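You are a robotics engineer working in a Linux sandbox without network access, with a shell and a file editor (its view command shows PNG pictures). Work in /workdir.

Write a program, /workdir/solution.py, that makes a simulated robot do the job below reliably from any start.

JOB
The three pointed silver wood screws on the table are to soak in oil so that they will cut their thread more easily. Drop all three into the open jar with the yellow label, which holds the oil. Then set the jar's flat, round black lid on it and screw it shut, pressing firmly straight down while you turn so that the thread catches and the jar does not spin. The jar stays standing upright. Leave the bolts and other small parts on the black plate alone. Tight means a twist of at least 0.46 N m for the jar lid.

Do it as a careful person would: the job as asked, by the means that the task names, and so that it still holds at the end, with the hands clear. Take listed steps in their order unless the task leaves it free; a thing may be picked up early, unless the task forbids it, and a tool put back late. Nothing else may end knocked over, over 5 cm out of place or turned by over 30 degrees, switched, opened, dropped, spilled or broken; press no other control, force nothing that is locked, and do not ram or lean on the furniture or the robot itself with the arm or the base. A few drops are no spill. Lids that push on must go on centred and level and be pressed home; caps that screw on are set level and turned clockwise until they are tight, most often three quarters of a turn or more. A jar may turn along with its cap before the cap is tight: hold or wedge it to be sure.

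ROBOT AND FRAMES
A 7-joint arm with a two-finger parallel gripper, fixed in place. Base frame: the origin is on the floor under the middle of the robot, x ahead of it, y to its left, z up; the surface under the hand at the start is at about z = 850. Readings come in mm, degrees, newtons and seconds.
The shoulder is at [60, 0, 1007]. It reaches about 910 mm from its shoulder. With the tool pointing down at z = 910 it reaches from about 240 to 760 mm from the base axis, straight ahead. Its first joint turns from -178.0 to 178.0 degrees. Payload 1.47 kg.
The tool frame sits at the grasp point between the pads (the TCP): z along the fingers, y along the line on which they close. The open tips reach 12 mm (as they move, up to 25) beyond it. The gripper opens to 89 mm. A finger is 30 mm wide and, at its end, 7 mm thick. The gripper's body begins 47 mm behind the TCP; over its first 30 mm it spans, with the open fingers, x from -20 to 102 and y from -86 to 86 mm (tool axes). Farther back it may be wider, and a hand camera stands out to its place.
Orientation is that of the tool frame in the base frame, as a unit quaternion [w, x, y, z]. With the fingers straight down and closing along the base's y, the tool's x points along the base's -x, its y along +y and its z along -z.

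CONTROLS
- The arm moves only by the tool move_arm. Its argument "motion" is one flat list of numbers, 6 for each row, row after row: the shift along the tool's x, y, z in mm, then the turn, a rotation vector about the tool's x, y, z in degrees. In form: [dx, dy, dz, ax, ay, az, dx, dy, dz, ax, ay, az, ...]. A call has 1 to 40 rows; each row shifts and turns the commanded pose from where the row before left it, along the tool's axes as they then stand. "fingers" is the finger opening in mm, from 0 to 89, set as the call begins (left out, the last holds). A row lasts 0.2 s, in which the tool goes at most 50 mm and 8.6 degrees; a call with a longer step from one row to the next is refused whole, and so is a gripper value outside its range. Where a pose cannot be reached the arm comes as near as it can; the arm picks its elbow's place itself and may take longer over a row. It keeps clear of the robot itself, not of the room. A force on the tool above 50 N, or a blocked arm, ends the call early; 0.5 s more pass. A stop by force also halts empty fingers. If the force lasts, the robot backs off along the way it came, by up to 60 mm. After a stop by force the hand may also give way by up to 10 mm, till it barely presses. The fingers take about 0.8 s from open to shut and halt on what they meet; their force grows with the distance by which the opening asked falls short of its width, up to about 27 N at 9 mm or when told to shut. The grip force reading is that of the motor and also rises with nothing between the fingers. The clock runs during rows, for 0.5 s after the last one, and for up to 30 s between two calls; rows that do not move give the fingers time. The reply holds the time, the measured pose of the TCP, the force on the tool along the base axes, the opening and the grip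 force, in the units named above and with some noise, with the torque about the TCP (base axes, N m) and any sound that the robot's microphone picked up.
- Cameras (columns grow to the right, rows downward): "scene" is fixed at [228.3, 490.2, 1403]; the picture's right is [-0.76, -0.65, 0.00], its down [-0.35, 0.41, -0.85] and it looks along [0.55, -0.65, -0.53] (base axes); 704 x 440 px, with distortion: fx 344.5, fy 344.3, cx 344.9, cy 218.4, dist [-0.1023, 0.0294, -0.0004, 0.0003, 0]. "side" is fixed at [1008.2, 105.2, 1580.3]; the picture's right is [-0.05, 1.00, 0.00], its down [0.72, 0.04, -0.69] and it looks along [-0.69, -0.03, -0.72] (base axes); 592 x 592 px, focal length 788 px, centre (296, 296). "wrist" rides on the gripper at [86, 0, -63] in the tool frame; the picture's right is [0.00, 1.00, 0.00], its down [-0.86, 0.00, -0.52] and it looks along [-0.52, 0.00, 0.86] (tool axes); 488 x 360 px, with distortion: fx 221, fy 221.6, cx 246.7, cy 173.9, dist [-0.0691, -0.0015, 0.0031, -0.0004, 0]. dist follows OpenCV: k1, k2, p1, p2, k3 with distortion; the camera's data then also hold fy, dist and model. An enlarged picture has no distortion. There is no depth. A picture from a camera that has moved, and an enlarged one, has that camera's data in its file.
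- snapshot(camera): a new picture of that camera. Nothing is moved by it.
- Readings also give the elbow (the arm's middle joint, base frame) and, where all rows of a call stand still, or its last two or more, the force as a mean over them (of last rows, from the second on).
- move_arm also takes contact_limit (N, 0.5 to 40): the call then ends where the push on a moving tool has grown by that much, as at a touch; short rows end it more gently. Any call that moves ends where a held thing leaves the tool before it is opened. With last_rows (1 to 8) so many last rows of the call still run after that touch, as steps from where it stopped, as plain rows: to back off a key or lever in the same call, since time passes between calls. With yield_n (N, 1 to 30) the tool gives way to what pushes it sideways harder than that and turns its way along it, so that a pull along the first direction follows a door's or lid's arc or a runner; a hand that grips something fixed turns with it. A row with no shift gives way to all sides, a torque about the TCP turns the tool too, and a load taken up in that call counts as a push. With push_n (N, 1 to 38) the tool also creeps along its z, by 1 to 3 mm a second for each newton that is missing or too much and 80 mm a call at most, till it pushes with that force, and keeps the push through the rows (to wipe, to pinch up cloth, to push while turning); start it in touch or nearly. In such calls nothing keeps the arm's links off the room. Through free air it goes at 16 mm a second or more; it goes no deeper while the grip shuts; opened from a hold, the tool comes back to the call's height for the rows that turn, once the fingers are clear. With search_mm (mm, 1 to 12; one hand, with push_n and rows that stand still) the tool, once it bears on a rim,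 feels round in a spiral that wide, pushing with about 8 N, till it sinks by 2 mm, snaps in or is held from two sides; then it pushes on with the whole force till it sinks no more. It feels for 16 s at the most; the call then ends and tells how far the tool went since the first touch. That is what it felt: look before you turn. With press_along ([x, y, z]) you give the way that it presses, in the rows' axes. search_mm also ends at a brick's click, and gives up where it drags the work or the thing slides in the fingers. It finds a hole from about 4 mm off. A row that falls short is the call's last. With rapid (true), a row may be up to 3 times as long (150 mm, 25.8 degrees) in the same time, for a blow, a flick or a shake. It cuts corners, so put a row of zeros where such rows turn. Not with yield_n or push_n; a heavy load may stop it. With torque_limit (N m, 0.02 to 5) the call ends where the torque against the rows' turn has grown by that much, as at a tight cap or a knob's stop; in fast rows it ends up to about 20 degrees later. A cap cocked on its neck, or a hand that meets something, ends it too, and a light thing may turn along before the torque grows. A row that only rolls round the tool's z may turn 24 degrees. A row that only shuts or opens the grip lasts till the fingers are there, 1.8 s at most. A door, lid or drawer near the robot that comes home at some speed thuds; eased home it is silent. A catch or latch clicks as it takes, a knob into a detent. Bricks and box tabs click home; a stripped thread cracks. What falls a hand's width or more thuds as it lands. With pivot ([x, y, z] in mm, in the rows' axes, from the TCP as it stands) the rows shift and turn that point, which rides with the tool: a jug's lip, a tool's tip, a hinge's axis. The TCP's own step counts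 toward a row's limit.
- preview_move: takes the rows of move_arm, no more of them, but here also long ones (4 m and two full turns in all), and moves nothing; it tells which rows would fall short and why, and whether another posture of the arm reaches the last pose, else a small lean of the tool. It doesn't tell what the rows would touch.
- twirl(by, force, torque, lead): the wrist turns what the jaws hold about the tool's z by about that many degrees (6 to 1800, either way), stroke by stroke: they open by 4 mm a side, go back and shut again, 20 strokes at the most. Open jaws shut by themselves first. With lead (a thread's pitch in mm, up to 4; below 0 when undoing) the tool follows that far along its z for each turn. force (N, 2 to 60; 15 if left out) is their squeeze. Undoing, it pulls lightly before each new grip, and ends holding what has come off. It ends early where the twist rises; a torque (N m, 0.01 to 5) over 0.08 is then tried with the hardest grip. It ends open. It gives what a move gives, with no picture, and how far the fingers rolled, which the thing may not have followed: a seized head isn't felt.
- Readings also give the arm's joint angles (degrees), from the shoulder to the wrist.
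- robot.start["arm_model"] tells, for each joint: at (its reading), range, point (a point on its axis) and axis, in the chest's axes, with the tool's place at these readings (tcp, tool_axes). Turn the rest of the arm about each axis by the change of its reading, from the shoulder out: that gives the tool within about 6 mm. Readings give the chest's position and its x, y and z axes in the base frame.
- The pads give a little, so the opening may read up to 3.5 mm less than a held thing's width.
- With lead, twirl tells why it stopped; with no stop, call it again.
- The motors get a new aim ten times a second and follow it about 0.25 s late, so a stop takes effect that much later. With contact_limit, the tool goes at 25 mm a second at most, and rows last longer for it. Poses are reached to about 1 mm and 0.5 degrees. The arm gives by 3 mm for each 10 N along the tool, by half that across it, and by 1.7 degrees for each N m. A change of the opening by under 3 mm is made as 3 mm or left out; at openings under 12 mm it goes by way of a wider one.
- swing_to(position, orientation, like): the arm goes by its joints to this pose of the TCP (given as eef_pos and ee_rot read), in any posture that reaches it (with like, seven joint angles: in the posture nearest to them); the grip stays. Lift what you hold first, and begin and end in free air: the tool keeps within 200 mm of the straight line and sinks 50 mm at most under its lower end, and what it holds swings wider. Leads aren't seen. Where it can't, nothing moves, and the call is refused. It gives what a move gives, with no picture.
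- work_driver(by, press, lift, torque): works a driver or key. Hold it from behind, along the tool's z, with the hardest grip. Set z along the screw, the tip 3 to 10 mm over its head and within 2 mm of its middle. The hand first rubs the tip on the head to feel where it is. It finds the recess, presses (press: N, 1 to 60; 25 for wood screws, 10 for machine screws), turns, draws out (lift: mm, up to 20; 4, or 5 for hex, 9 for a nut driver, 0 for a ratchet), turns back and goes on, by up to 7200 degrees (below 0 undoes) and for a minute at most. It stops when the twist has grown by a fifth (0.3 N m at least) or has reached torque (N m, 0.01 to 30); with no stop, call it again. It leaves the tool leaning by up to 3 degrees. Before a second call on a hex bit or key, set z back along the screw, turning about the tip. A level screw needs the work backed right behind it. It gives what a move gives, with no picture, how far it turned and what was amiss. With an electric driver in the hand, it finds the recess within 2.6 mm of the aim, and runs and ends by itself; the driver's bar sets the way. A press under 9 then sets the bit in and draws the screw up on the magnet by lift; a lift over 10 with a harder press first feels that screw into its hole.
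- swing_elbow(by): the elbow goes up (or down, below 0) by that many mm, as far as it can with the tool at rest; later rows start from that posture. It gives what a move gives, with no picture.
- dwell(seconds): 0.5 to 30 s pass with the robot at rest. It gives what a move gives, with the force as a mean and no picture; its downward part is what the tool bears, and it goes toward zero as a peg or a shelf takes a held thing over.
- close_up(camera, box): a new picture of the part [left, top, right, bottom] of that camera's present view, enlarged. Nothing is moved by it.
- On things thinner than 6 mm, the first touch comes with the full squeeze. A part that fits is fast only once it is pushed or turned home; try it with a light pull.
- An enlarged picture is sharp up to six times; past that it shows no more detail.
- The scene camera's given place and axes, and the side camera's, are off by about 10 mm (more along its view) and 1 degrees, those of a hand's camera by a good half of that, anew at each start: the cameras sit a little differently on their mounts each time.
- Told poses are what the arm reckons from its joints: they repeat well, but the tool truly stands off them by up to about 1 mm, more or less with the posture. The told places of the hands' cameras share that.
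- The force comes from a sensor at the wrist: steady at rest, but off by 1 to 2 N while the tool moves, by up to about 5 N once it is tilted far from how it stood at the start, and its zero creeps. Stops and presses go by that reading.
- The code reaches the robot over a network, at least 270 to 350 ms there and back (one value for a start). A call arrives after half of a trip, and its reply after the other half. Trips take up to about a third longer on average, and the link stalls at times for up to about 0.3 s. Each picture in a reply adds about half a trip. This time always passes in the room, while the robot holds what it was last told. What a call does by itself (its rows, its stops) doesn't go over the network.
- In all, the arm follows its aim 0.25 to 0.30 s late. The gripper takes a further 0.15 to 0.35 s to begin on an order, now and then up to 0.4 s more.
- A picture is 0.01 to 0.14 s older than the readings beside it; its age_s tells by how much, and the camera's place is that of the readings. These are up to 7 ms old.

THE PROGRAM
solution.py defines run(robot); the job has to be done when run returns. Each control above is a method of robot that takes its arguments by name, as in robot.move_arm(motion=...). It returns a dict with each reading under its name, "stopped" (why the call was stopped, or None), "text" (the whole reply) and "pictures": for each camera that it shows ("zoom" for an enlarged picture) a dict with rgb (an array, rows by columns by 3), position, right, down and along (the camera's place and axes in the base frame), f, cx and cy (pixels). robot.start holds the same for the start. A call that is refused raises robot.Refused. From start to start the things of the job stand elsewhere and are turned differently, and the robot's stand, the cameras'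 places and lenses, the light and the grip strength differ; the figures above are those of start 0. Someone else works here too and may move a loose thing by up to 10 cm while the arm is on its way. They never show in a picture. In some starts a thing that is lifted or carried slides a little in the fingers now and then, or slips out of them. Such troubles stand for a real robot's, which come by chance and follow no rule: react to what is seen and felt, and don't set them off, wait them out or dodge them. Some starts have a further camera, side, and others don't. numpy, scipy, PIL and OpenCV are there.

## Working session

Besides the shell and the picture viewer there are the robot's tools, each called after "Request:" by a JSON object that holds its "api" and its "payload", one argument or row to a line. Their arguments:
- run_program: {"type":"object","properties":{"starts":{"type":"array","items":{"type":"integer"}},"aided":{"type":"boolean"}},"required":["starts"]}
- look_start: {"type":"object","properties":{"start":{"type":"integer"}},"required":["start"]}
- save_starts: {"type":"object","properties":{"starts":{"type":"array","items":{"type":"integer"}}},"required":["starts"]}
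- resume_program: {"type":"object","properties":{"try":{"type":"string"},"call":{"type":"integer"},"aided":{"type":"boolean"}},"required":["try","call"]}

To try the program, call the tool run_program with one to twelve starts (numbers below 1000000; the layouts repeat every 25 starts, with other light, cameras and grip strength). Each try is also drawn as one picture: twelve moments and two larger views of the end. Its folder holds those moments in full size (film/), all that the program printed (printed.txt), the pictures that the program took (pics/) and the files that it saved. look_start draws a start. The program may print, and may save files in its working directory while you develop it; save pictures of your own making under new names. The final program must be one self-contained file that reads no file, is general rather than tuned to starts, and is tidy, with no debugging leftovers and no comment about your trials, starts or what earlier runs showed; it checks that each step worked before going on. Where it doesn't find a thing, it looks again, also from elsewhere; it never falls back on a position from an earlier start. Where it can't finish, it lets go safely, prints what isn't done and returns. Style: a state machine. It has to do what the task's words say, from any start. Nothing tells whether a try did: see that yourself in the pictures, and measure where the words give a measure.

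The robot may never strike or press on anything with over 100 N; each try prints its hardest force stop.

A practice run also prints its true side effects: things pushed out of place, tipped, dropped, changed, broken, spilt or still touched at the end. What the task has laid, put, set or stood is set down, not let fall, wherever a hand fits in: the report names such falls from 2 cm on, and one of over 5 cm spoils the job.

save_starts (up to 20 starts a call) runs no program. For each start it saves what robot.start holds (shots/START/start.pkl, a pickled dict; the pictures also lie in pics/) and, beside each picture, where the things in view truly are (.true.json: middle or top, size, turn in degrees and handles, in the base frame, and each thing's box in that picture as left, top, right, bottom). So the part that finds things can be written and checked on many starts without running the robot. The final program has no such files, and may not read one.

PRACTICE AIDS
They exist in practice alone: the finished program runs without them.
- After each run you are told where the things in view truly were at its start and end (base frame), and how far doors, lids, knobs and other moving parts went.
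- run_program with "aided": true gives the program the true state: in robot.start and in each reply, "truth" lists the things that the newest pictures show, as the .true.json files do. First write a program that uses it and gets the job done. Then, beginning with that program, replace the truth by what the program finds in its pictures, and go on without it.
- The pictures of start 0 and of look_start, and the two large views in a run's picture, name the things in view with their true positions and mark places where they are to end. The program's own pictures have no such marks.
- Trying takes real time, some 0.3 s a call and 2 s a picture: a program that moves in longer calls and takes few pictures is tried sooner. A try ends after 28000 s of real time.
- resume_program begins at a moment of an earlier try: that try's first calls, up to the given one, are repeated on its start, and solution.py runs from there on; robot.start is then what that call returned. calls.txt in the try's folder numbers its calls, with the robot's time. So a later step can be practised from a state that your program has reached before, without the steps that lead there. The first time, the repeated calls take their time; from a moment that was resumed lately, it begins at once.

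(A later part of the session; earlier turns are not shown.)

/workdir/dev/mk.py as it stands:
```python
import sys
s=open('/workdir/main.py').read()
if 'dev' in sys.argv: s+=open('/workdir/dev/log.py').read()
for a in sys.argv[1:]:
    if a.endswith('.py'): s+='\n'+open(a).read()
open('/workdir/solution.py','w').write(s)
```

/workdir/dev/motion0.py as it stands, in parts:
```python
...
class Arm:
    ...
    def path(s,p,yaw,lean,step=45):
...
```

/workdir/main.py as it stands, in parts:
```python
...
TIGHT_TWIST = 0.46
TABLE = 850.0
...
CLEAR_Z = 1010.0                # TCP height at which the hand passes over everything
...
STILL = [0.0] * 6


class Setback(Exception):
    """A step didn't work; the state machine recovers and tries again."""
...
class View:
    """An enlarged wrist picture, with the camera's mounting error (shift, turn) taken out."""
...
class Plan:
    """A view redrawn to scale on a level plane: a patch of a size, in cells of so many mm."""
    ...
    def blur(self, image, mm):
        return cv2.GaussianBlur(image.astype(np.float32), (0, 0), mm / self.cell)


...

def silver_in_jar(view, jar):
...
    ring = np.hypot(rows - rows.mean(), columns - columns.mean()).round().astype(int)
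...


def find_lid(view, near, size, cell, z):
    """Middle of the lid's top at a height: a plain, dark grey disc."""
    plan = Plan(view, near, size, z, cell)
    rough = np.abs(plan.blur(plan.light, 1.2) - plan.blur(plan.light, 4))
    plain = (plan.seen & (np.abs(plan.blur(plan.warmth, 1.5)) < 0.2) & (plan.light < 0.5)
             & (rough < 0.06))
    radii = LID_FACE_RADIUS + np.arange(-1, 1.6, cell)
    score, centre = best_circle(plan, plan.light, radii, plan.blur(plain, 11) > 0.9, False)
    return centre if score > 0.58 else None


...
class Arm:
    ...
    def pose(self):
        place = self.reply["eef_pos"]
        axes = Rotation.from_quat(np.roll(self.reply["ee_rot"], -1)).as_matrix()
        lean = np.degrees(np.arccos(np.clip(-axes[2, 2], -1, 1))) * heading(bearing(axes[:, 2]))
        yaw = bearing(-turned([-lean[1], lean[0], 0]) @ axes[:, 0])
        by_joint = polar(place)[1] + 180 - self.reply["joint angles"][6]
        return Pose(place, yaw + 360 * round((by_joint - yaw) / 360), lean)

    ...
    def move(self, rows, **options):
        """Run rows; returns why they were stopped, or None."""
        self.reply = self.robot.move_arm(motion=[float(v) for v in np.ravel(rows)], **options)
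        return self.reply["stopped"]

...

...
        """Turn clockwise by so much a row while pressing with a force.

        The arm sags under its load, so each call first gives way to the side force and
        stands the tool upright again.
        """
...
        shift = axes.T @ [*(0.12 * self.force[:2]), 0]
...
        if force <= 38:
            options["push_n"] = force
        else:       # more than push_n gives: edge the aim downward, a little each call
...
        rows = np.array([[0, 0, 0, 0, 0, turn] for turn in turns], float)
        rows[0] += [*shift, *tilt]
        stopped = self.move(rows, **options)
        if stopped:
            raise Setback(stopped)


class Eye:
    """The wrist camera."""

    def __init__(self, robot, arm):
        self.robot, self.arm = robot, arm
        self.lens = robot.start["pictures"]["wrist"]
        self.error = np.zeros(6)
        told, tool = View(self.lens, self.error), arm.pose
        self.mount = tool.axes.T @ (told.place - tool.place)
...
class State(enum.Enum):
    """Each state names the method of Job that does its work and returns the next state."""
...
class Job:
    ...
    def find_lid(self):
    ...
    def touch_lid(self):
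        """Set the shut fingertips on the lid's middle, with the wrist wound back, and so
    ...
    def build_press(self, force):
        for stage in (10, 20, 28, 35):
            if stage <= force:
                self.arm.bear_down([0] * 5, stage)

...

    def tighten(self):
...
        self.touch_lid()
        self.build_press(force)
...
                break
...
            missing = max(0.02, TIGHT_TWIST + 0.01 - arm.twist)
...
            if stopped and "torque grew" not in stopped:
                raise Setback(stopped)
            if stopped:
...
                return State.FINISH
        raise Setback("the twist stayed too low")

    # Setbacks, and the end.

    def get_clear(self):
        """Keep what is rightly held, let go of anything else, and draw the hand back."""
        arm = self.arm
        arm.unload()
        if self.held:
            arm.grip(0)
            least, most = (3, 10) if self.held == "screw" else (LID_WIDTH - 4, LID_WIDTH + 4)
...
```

```bash
cd /workdir; python3 - <<'E'
s=open('main.py').read()
a=s.index('    def tighten(self):'); b=s.index('    # Setbacks, and the end.')
s=s[:a]+'''    def tighten(self):
        """Only the table's friction holds the jar, so the press is as firm as the arm allows."""
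        arm, force = self.arm, TIGHT_PRESS
        self.touch_lid()
        self.build_press(force)
        firm_strokes = 0
        for _ in range(24):
            firm = arm.force[2] > force - 1.5
            arm.bear_down([0, 3, 3, 3, 0, 0, 0] if firm else [0, 2, 0, 0], force)
            firm_strokes += firm
            if firm_strokes == 6:
                break
        for _ in range(5):
            arm.bear_down([0] * 6, force)
            missing = max(0.02, TIGHT_TWIST + 0.01 - arm.twist)
            stopped = arm.move([[0, 0, 0, 0, 0, 2]] * 7, torque_limit=missing)
            if stopped and "torque grew" not in stopped:
                raise Setback(stopped)
            if stopped:
                self.tight = True
                return State.FINISH
        raise Setback("the twist stayed too low")

'''+s[b:]
a=s.index('    def bear_down(self'); b=s.index('class Eye')
s=s[:a]+'''    def bear_down(self, turns, force):
        """Turn clockwise by so much a row while pressing with a force.

        The arm sags under its load, so each call first gives way to the side force and
        stands the tool upright again.
        """
        axes, options = self.pose.axes, {}
        shift = axes.T @ [*(0.12 * self.force[:2]), 0]
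        tilt = axes.T @ (0.7 * np.degrees(np.cross(axes[:, 2], [0, 0, -1])))
        if force <= 38:
            options["push_n"] = force
        else:       # more than push_n gives: edge the aim downward, a little each call
            shift[2] += np.clip(0.25 * (force - np.linalg.norm(self.force)), -1.0, 1.5)
        rows = np.array([[0, 0, 0, 0, 0, turn] for turn in turns], float)
        rows[0] += [*shift, *tilt]
        stopped = self.move(rows, **options)
        if stopped:
            raise Setback(stopped)


'''+s[b:]
s=s.replace("STILL = [0.0] * 6\n","TIGHT_PRESS = 48.5              # just under the 50 N at which the arm stops itself\nSTILL = [0.0] * 6\n")
a=s.index('def silver_in_jar'); b=s.index('def find_lid(view')
s=s[:a]+'''def silver_in_jar(view, jar):
    """Area of narrow, bright things on the jar's floor, as seen from straight above."""
    plan = Plan(view, jar, 84, TABLE + 8, 0.5)
    light = plan.blur(plan.light, 0.6)
    narrow = cv2.morphologyEx(light, cv2.MORPH_TOPHAT,
                              cv2.getStructuringElement(cv2.MORPH_ELLIPSE, (21, 21)))
    rows, columns = np.indices(light.shape)
    ring = np.hypot(rows - rows.mean(), columns - columns.mean()).round().astype(int)
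    glass = np.array(ndimage.median(narrow, ring, np.arange(ring.max() + 1)))[ring]
    silver = (narrow - glass > 0.12) & (ring * plan.cell < 32)
    return float(ndimage.binary_opening(silver, np.ones((3, 3))).sum() * plan.cell ** 2)


'''+s[b:]
open('main.py','w').write(s)
E
python3 - <<'E'
import sys,pickle; sys.path.insert(0,'/workdir')
from main import *
for r in ('027_start0','029_start0'):
    for d in pickle.load(open(f'/workdir/runs/{r}/data.pkl','rb')):
        if 'check_jar' in d['where'] or d['n'] in(5,7): print(r,d['n'],d['where'],silver_in_jar(View(d['pic'],d['error']),np.array([604.3,194.3])))
E
python3 dev/mk.py dev
```

```text
027_start0 5 find_jar/locate_jar/sight_jar/zoom 0.0
027_start0 7 calibrate/zoom 0.0
027_start0 40 check_jar/locate_jar/sight_jar/zoom 259.0
027_start0 41 check_jar/zoom 244.0
027_start0 62 check_jar/locate_jar/sight_jar/zoom 517.75
027_start0 63 check_jar/zoom 523.25
027_start0 84 check_jar/locate_jar/sight_jar/zoom 603.5
027_start0 85 check_jar/zoom 588.0
029_start0 5 find_jar/locate_jar/sight_jar/zoom 0.0
029_start0 7 find_jar/locate_jar/sight_jar/zoom 0.0
029_start0 41 check_jar/locate_jar/sight_jar/zoom 296.75
029_start0 42 check_jar/zoom 283.5
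029_start0 62 check_jar/locate_jar/sight_jar/zoom 520.75
029_start0 63 check_jar/zoom 522.0
029_start0 83 check_jar/locate_jar/sight_jar/zoom 726.25
029_start0 84 check_jar/zoom 729.75
```

Request:
{"api": "run_program", "payload": {
  "starts": [1,2,3,4,5,6],
  "aided": true
}}

```text
start 1: the program ran to its end; ended at 682 s after 343 calls; force stops 0; side effects: none; picture: runs/041_start1/film.png
truly, at the start (base frame, mm): wood screw middle [379.0, 233.0, 854.0], turned -140.0 degrees; ink jar middle [597.0, 197.0, 895.0], turned -100.0 degrees; wood screw middle [619.0, -14.0, 854.0], turned -93.0 degrees; wood screw middle [482.0, 66.0, 854.0], turned -122.0 degrees; jar lid middle [438.0, 198.0, 857.0], turned -45.0 degrees
truly, at the end (base frame, mm): wood screw middle [580.0, 189.0, 860.0], turned 93.0 degrees; ink jar middle [573.0, 189.0, 895.0], turned 93.0 degrees; wood screw middle [587.0, 191.0, 857.0], turned 96.0 degrees; wood screw middle [567.0, 172.0, 857.0], turned -18.0 degrees; jar lid middle [573.0, 189.0, 936.0], turned -127.0 degrees; short tape strip middle [549.0, 365.0, 855.0], its own corners [[503.0, 398.0, 851.0], [576.0, 318.0, 866.0], [594.0, 334.0, 863.0], [521.0, 414.0, 852.0]], 100% lying open; short tape strip middle [578.0, 395.0, 852.0], its own corners [[527.0, 417.0, 852.0], [616.0, 354.0, 860.0], [630.0, 373.0, 857.0], [541.0, 437.0, 852.0]], 100% lying open; long tape strip middle [462.0, 371.0, 857.0], its own corners [[344.0, 447.0, 860.0], [547.0, 262.0, 883.0], [580.0, 295.0, 874.0], [377.0, 482.0, 864.0]], 100% lying open; release paper middle [495.0, 403.0, 859.0], its own corners [[324.0, 446.0, 863.0], [548.0, 243.0, 893.0], [666.0, 361.0, 862.0], [443.0, 565.0, 887.0]], 100% lying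 open; cardboard spacer middle [798.0, 107.0, 852.0], turned -37.0 degrees; cloth tape roll middle [827.0, 240.0, 874.0], turned -45.0 degrees; cardboard spacer middle [758.0, 20.0, 852.0], turned -51.0 degrees; cardboard spacer middle [839.0, 69.0, 852.0], turned -20.0 degrees; short tape strip middle [451.0, 457.0, 854.0], its own corners [[400.0, 481.0, 861.0], [486.0, 414.0, 852.0], [501.0, 433.0, 851.0], [415.0, 500.0, 865.0]], 100% lying open; ink spatula middle [661.0, 491.0, 857.0], turned 127.0 degrees; cardboard spacer middle [801.0, -16.0, 852.0], turned -33.0 degrees
misfit 0.18959248100355724 [ 1.2  -4.23  0.17 -0.18  0.05 -0.03]
silver 219.5
silver 549.25
silver 788.5
sunk 8.70092252623374
top 946.0
top 943.2
TIGHTEN: the twist stayed too low
top 943.3000000000001
top 943.3000000000001
TIGHTEN: the twist stayed too low
top 943.3000000000001
top 943.3000000000001
TIGHTEN: the twist stayed too low
top 943.4
top 943.3000000000001
TIGHTEN: the twist stayed too low
Not done: the lid is on, but wasn't felt to reach 0.46 N m.

start 2: the program ran to its end; ended at 356 s after 173 calls; force stops 0; side effects: none; picture: runs/041_start2/film.png
truly, at the start (base frame, mm): wood screw middle [480.0, 2.0, 854.0], turned 35.0 degrees; ink jar middle [613.0, 18.0, 895.0], turned -14.0 degrees; wood screw middle [425.0, -129.0, 854.0], turned 2.0 degrees; wood screw middle [581.0, -122.0, 854.0], turned -148.0 degrees; cardboard spacer middle [687.0, -51.0, 852.0], turned -51.0 degrees; jar lid middle [368.0, 127.0, 857.0], turned -45.0 degrees; cardboard spacer middle [730.0, -87.0, 852.0], turned -33.0 degrees; cardboard spacer middle [727.0, 37.0, 852.0], turned -37.0 degrees
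truly, at the end (base frame, mm): wood screw middle [627.0, 4.0, 861.0], turned 58.0 degrees; ink jar middle [617.0, 13.0, 895.0], turned -28.0 degrees; wood screw middle [621.0, 8.0, 861.0], turned 54.0 degrees; wood screw middle [626.0, 20.0, 857.0], turned 177.0 degrees; jar lid middle [617.0, 13.0, 936.0], turned 20.0 degrees; cardboard spacer middle [687.0, -51.0, 852.0], turned -51.0 degrees; cardboard spacer middle [727.0, 37.0, 852.0], turned -37.0 degrees; cardboard spacer middle [730.0, -87.0, 852.0], turned -33.0 degrees; cardboard spacer middle [769.0, -2.0, 852.0], turned -20.0 degrees; cloth tape roll middle [757.0, 170.0, 874.0], turned -45.0 degrees; short tape strip middle [478.0, 295.0, 855.0], its own corners [[432.0, 327.0, 851.0], [505.0, 247.0, 866.0], [523.0, 263.0, 863.0], [450.0, 343.0, 852.0]], 100% lying open; short tape strip middle [508.0, 324.0, 852.0], its own corners [[456.0, 347.0, 852.0], [545.0, 283.0, 860.0], [559.0, 302.0, 857.0], [470.0, 366.0, 852.0]], 100% lying open; battery charger middle [924.0, 220.0, 879.0], turned -59.0 degrees; long tape strip middle [391.0, 300.0, 857.0], its own corners [[273.0, 377.0, 860.0], [476.0, 192.0, 883.0], [509.0, 225.0, 874.0], [306.0, 411.0, 864.0]], 100% lying open; release paper middle [424.0, 333.0, 859.0], its own corners [[254.0, 375.0, 863.0], [478.0, 172.0, 893.0], [595.0, 291.0, 862.0], [372.0, 494.0, 887.0]], 100% lying open
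misfit 0.2511967996112611 [ 0.66  2.27 -1.31 -0.26 -0.25 -0.5 ]
silver 171.0
PICK_SCREW: the fingers didn't shut on a screw
silver 171.75
silver 440.75
silver 708.0
sunk 9.101809101610797
top 946.2
top 943.5
Done: the screws are in the oil and the lid is tight.

start 3: the program ran to its end; ended at 327 s after 209 calls; force stops 0; side effects: none; picture: runs/041_start3/film.png
truly, at the start (base frame, mm): wood screw middle [344.0, 98.0, 854.0], turned -152.0 degrees; ink jar middle [620.0, 179.0, 895.0], turned 118.0 degrees; wood screw middle [715.0, 152.0, 854.0], turned -89.0 degrees; wood screw middle [486.0, 90.0, 854.0], turned -162.0 degrees; jar lid middle [403.0, 163.0, 857.0], turned -45.0 degrees
truly, at the end (base frame, mm): wood screw middle [621.0, 173.0, 857.0], turned 25.0 degrees; ink jar middle [620.0, 179.0, 895.0], turned 118.0 degrees; wood screw middle [715.0, 152.0, 854.0], turned -89.0 degrees; wood screw middle [630.0, 192.0, 857.0], turned -178.0 degrees; cloth tape roll middle [792.0, 205.0, 874.0], turned -45.0 degrees; cardboard spacer middle [762.0, 72.0, 852.0], turned -37.0 degrees; cardboard spacer middle [723.0, -15.0, 852.0], turned -51.0 degrees; cardboard spacer middle [804.0, 34.0, 852.0], turned -20.0 degrees; cardboard spacer middle [766.0, -51.0, 852.0], turned -33.0 degrees; short tape strip middle [513.0, 330.0, 855.0], its own corners [[468.0, 363.0, 851.0], [541.0, 283.0, 866.0], [559.0, 298.0, 863.0], [485.0, 379.0, 852.0]], 100% lying open; short tape strip middle [543.0, 360.0, 852.0], its own corners [[491.0, 382.0, 852.0], [580.0, 319.0, 860.0], [594.0, 338.0, 857.0], [505.0, 402.0, 852.0]], 100% lying open; jar lid middle [403.0, 163.0, 857.0], turned -45.0 degrees; battery charger middle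 [959.0, 255.0, 879.0], turned -59.0 degrees; ink spatula middle [626.0, 456.0, 857.0], turned 127.0 degrees; release paper middle [460.0, 368.0, 859.0], its own corners [[289.0, 411.0, 863.0], [513.0, 208.0, 893.0], [631.0, 326.0, 862.0], [407.0, 530.0, 887.0]], 100% lying open; long tape strip middle [426.0, 335.0, 857.0], its own corners [[308.0, 412.0, 860.0], [511.0, 227.0, 883.0], [544.0, 260.0, 874.0], [341.0, 447.0, 864.0]], 100% lying open
misfit 0.276108144195991 [ 1.74 -1.19  1.99 -0.53  0.11  0.21]
silver 168.0
PICK_SCREW: stopped in row 5: the held thing left the tool; the commanded pose is now the measured one
silver 165.75
silver 460.75
PICK_SCREW: no grasp is both in reach and clear of the jar
silver 461.5
PICK_SCREW: no grasp is both in reach and clear of the jar
silver 467.25
PICK_SCREW: no grasp is both in reach and clear of the jar
silver 466.0
PICK_SCREW: no grasp is both in reach and clear of the jar
silver 468.0
PICK_SCREW: no grasp is both in reach and clear of the jar
silver 456.75
PICK_SCREW: no grasp is both in reach and clear of the jar
silver 457.5
PICK_SCREW: no grasp is both in reach and clear of the jar
silver 461.75
PICK_SCREW: no grasp is both in reach and clear of the jar
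silver 466.25
PICK_SCREW: no grasp is both in reach and clear of the jar
silver 462.25
PICK_SCREW: no grasp is both in reach and clear of the jar
silver 461.5
PICK_SCREW: no grasp is both in reach and clear of the jar
silver 464.0
PICK_SCREW: no grasp is both in reach and clear of the jar
Not done: only 2 of 3 screws are in the jar.
Not done: the lid isn't on the jar.

start 4: the program ran to its end; ended at 487 s after 248 calls; force stops 0; side effects: none; picture: runs/041_start4/film.png
truly, at the start (base frame, mm): wood screw middle [452.0, -85.0, 854.0], turned 95.0 degrees; ink jar middle [663.0, 106.0, 895.0], turned 87.0 degrees; wood screw middle [390.0, 43.0, 854.0], turned -89.0 degrees; wood screw middle [742.0, -196.0, 854.0], turned 70.0 degrees; jar lid middle [438.0, 127.0, 857.0], turned -45.0 degrees
truly, at the end (base frame, mm): wood screw middle [680.0, 124.0, 857.0], turned 156.0 degrees; ink jar middle [675.0, 112.0, 895.0], turned -18.0 degrees; wood screw middle [674.0, 106.0, 857.0], turned 136.0 degrees; wood screw middle [688.0, 111.0, 857.0], turned -26.0 degrees; jar lid middle [675.0, 112.0, 936.0], turned -51.0 degrees; cloth tape roll middle [827.0, 170.0, 874.0], turned -45.0 degrees; cardboard spacer middle [798.0, 37.0, 852.0], turned -37.0 degrees; cardboard spacer middle [758.0, -51.0, 852.0], turned -51.0 degrees; cardboard spacer middle [839.0, -2.0, 852.0], turned -20.0 degrees; short tape strip middle [549.0, 295.0, 855.0], its own corners [[503.0, 327.0, 851.0], [576.0, 247.0, 866.0], [594.0, 263.0, 863.0], [521.0, 343.0, 852.0]], 100% lying open; short tape strip middle [578.0, 324.0, 852.0], its own corners [[527.0, 347.0, 852.0], [616.0, 283.0, 860.0], [630.0, 302.0, 857.0], [541.0, 366.0, 852.0]],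 100% lying open; cardboard spacer middle [801.0, -87.0, 852.0], turned -33.0 degrees; long tape strip middle [462.0, 300.0, 857.0], its own corners [[344.0, 377.0, 860.0], [547.0, 191.0, 883.0], [580.0, 225.0, 874.0], [377.0, 411.0, 864.0]], 100% lying open; release paper middle [495.0, 333.0, 859.0], its own corners [[324.0, 375.0, 863.0], [548.0, 172.0, 893.0], [666.0, 290.0, 862.0], [443.0, 494.0, 887.0]], 100% lying open; ink spatula middle [661.0, 421.0, 857.0], turned 127.0 degrees; battery charger middle [995.0, 220.0, 879.0], turned -59.0 degrees
misfit 0.1413705670668115 [ 2.   -0.44 -1.27 -0.27 -0.14 -0.23]
silver 277.0
silver 544.75
silver 709.75
sunk 8.499558531282105
top 946.6
top 943.9
TIGHTEN: stopped in row 4: the arm was blocked; the commanded pose is now the measured one
top 943.7
top 943.6
TIGHTEN: stopped in row 7: the arm was blocked; the commanded pose is now the measured one
top 943.9
top 943.8000000000001
TIGHTEN: stopped in row 4: the arm was blocked; the commanded pose is now the measured one
top 943.6
top 943.5
TIGHTEN: stopped in row 4: the arm was blocked; the commanded pose is now the measured one
Not done: the lid is on, but wasn't felt to reach 0.46 N m.

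start 5: the program ran to its end; ended at 516 s after 243 calls; force stops 0; side effects: none; picture: runs/041_start5/film.png
truly, at the start (base frame, mm): wood screw middle [542.0, -108.0, 854.0], turned -94.0 degrees; ink jar middle [698.0, 105.0, 895.0], turned 153.0 degrees; wood screw middle [538.0, -220.0, 854.0], turned 151.0 degrees; wood screw middle [484.0, -28.0, 854.0], turned 137.0 degrees; long tape strip middle [462.0, 300.0, 857.0], its own corners [[344.0, 377.0, 860.0], [547.0, 191.0, 883.0], [580.0, 225.0, 874.0], [377.0, 411.0, 864.0]], 100% lying open; jar lid middle [438.0, 127.0, 857.0], turned -45.0 degrees; release paper middle [495.0, 333.0, 859.0], its own corners [[324.0, 375.0, 863.0], [548.0, 172.0, 893.0], [666.0, 290.0, 862.0], [443.0, 494.0, 887.0]], 100% lying open; short tape strip middle [451.0, 387.0, 854.0], its own corners [[400.0, 411.0, 861.0], [486.0, 344.0, 852.0], [501.0, 362.0, 851.0], [415.0, 429.0, 865.0]], 100% lying open; short tape strip middle [549.0, 295.0, 855.0], its own corners [[503.0, 327.0, 851.0], [576.0, 247.0, 866.0], [594.0, 263.0, 863.0], [521.0, 343.0, 852.0]], 100% lying open; short tape strip middle [481.0, 416.0, 856.0], its own corners [[435.0, 447.0, 868.0], [509.0, 368.0, 851.0], [526.0, 385.0, 851.0], [453.0, 462.0, 871.0]], 100% lying open; short tape strip middle [578.0, 324.0, 852.0], its own corners [[527.0, 347.0, 852.0], [616.0, 283.0, 860.0], [630.0, 302.0, 857.0], [541.0, 366.0, 852.0]], 100% lying open
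truly, at the end (base frame, mm): wood screw middle [700.0, 107.0, 857.0], turned -13.0 degrees; ink jar middle [703.0, 109.0, 895.0], turned 78.0 degrees; wood screw middle [707.0, 113.0, 857.0], turned 170.0 degrees; wood screw middle [707.0, 95.0, 861.0], turned -122.0 degrees; jar lid middle [703.0, 109.0, 936.0], turned -19.0 degrees; cloth tape roll middle [827.0, 170.0, 874.0], turned -45.0 degrees; cardboard spacer middle [798.0, 37.0, 852.0], turned -37.0 degrees; cardboard spacer middle [758.0, -51.0, 852.0], turned -51.0 degrees; cardboard spacer middle [839.0, -2.0, 852.0], turned -20.0 degrees; short tape strip middle [549.0, 295.0, 855.0], its own corners [[503.0, 327.0, 851.0], [576.0, 247.0, 866.0], [594.0, 263.0, 863.0], [521.0, 343.0, 852.0]], 100% lying open; cardboard spacer middle [801.0, -87.0, 852.0], turned -33.0 degrees; short tape strip middle [578.0, 324.0, 852.0], its own corners [[527.0, 347.0, 852.0], [616.0, 283.0, 860.0], [630.0, 302.0, 857.0], [541.0, 366.0, 852.0]], 100% lying open; long tape strip middle [462.0, 300.0, 857.0], its own corners [[344.0, 377.0, 860.0], [547.0, 191.0, 883.0], [580.0, 225.0, 874.0], [377.0, 411.0, 864.0]], 100% lying open; release paper middle [495.0, 333.0, 859.0], its own corners [[324.0, 375.0, 863.0], [548.0, 172.0, 893.0], [666.0, 290.0, 862.0], [443.0, 494.0, 887.0]], 100% lying open; ink spatula middle [661.0, 421.0, 857.0], turned 127.0 degrees; battery charger middle [995.0, 220.0, 879.0], turned -59.0 degrees
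misfit 0.12176287982614159 [-1.48 -1.83  7.58  0.32  0.34 -0.28]
silver 278.5
silver 565.5
silver 660.25
sunk 8.600261699046655
top 946.8000000000001
top 943.9
TIGHTEN: stopped in row 4: the arm was blocked; the commanded pose is now the measured one
top 944.0
top 944.1
TIGHTEN: stopped in row 4: the arm was blocked; the commanded pose is now the measured one
top 944.0
top 944.0
TIGHTEN: stopped in row 4: the arm was blocked; the commanded pose is now the measured one
top 944.1
top 944.0
TIGHTEN: stopped in row 4: the arm was blocked; the commanded pose is now the measured one
Not done: the lid is on, but wasn't felt to reach 0.46 N m.

start 6: the program ran to its end; ended at 487 s after 235 calls; force stops 0; side effects: none; picture: runs/041_start6/film.png
truly, at the start (base frame, mm): wood screw middle [367.0, 49.0, 854.0], turned 102.0 degrees; ink jar middle [718.0, 39.0, 895.0], turned 83.0 degrees; wood screw middle [478.0, -107.0, 853.0], turned -5.0 degrees; wood screw middle [571.0, 41.0, 854.0], turned 32.0 degrees; jar lid middle [509.0, 127.0, 857.0], turned -45.0 degrees; long tape strip middle [532.0, 300.0, 857.0], its own corners [[414.0, 377.0, 860.0], [617.0, 192.0, 883.0], [650.0, 225.0, 874.0], [447.0, 411.0, 864.0]], 100% lying open
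truly, at the end (base frame, mm): wood screw middle [726.0, 38.0, 857.0], turned 174.0 degrees; ink jar middle [727.0, 44.0, 895.0], turned 6.0 degrees; wood screw middle [730.0, 43.0, 862.0], turned -13.0 degrees; wood screw middle [740.0, 49.0, 857.0], turned -7.0 degrees; jar lid middle [727.0, 44.0, 936.0], turned -25.0 degrees; cardboard spacer middle [829.0, -51.0, 852.0], turned -51.0 degrees; cardboard spacer middle [868.0, 37.0, 852.0], turned -37.0 degrees; cardboard spacer middle [872.0, -87.0, 852.0], turned -33.0 degrees; cloth tape roll middle [898.0, 170.0, 874.0], turned -45.0 degrees; cardboard spacer middle [910.0, -2.0, 852.0], turned -20.0 degrees; short tape strip middle [619.0, 295.0, 855.0], its own corners [[574.0, 327.0, 851.0], [647.0, 248.0, 866.0], [665.0, 263.0, 863.0], [591.0, 343.0, 852.0]], 100% lying open; short tape strip middle [649.0, 325.0, 852.0], its own corners [[597.0, 347.0, 852.0], [686.0, 284.0, 860.0], [700.0, 302.0, 857.0], [611.0, 366.0, 852.0]], 100% lying open; long tape strip middle [532.0, 300.0, 857.0], its own corners [[414.0, 377.0, 860.0], [617.0, 192.0, 883.0], [650.0, 225.0, 874.0], [447.0, 411.0, 864.0]], 100% lying open; release paper middle [566.0, 333.0, 859.0], its own corners [[395.0, 375.0, 863.0], [619.0, 172.0, 893.0], [737.0, 291.0, 862.0], [513.0, 494.0, 887.0]], 100% lying open; ink spatula middle [732.0, 421.0, 857.0], turned 127.0 degrees; short tape strip middle [521.0, 387.0, 854.0], its own corners [[471.0, 411.0, 861.0], [557.0, 344.0, 852.0], [572.0, 363.0, 851.0], [486.0, 429.0, 865.0]], 100% lying open
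misfit 0.3751847585621555 [-0.    3.49  5.49 -0.12 -0.14  0.46]
silver 205.0
silver 425.75
silver 573.75
sunk 8.299328152398402
top 946.2
top 943.5
TIGHTEN: stopped in row 4: the arm was blocked; the commanded pose is now the measured one
top 943.5
top 943.5
TIGHTEN: stopped in row 4: the arm was blocked; the commanded pose is now the measured one
top 943.4
top 943.7
TIGHTEN: stopped in row 4: the arm was blocked; the commanded pose is now the measured one
top 943.7
top 943.7
TIGHTEN: stopped in row 4: the arm was blocked; the commanded pose is now the measured one
Not done: the lid is on, but wasn't felt to reach 0.46 N m.
```

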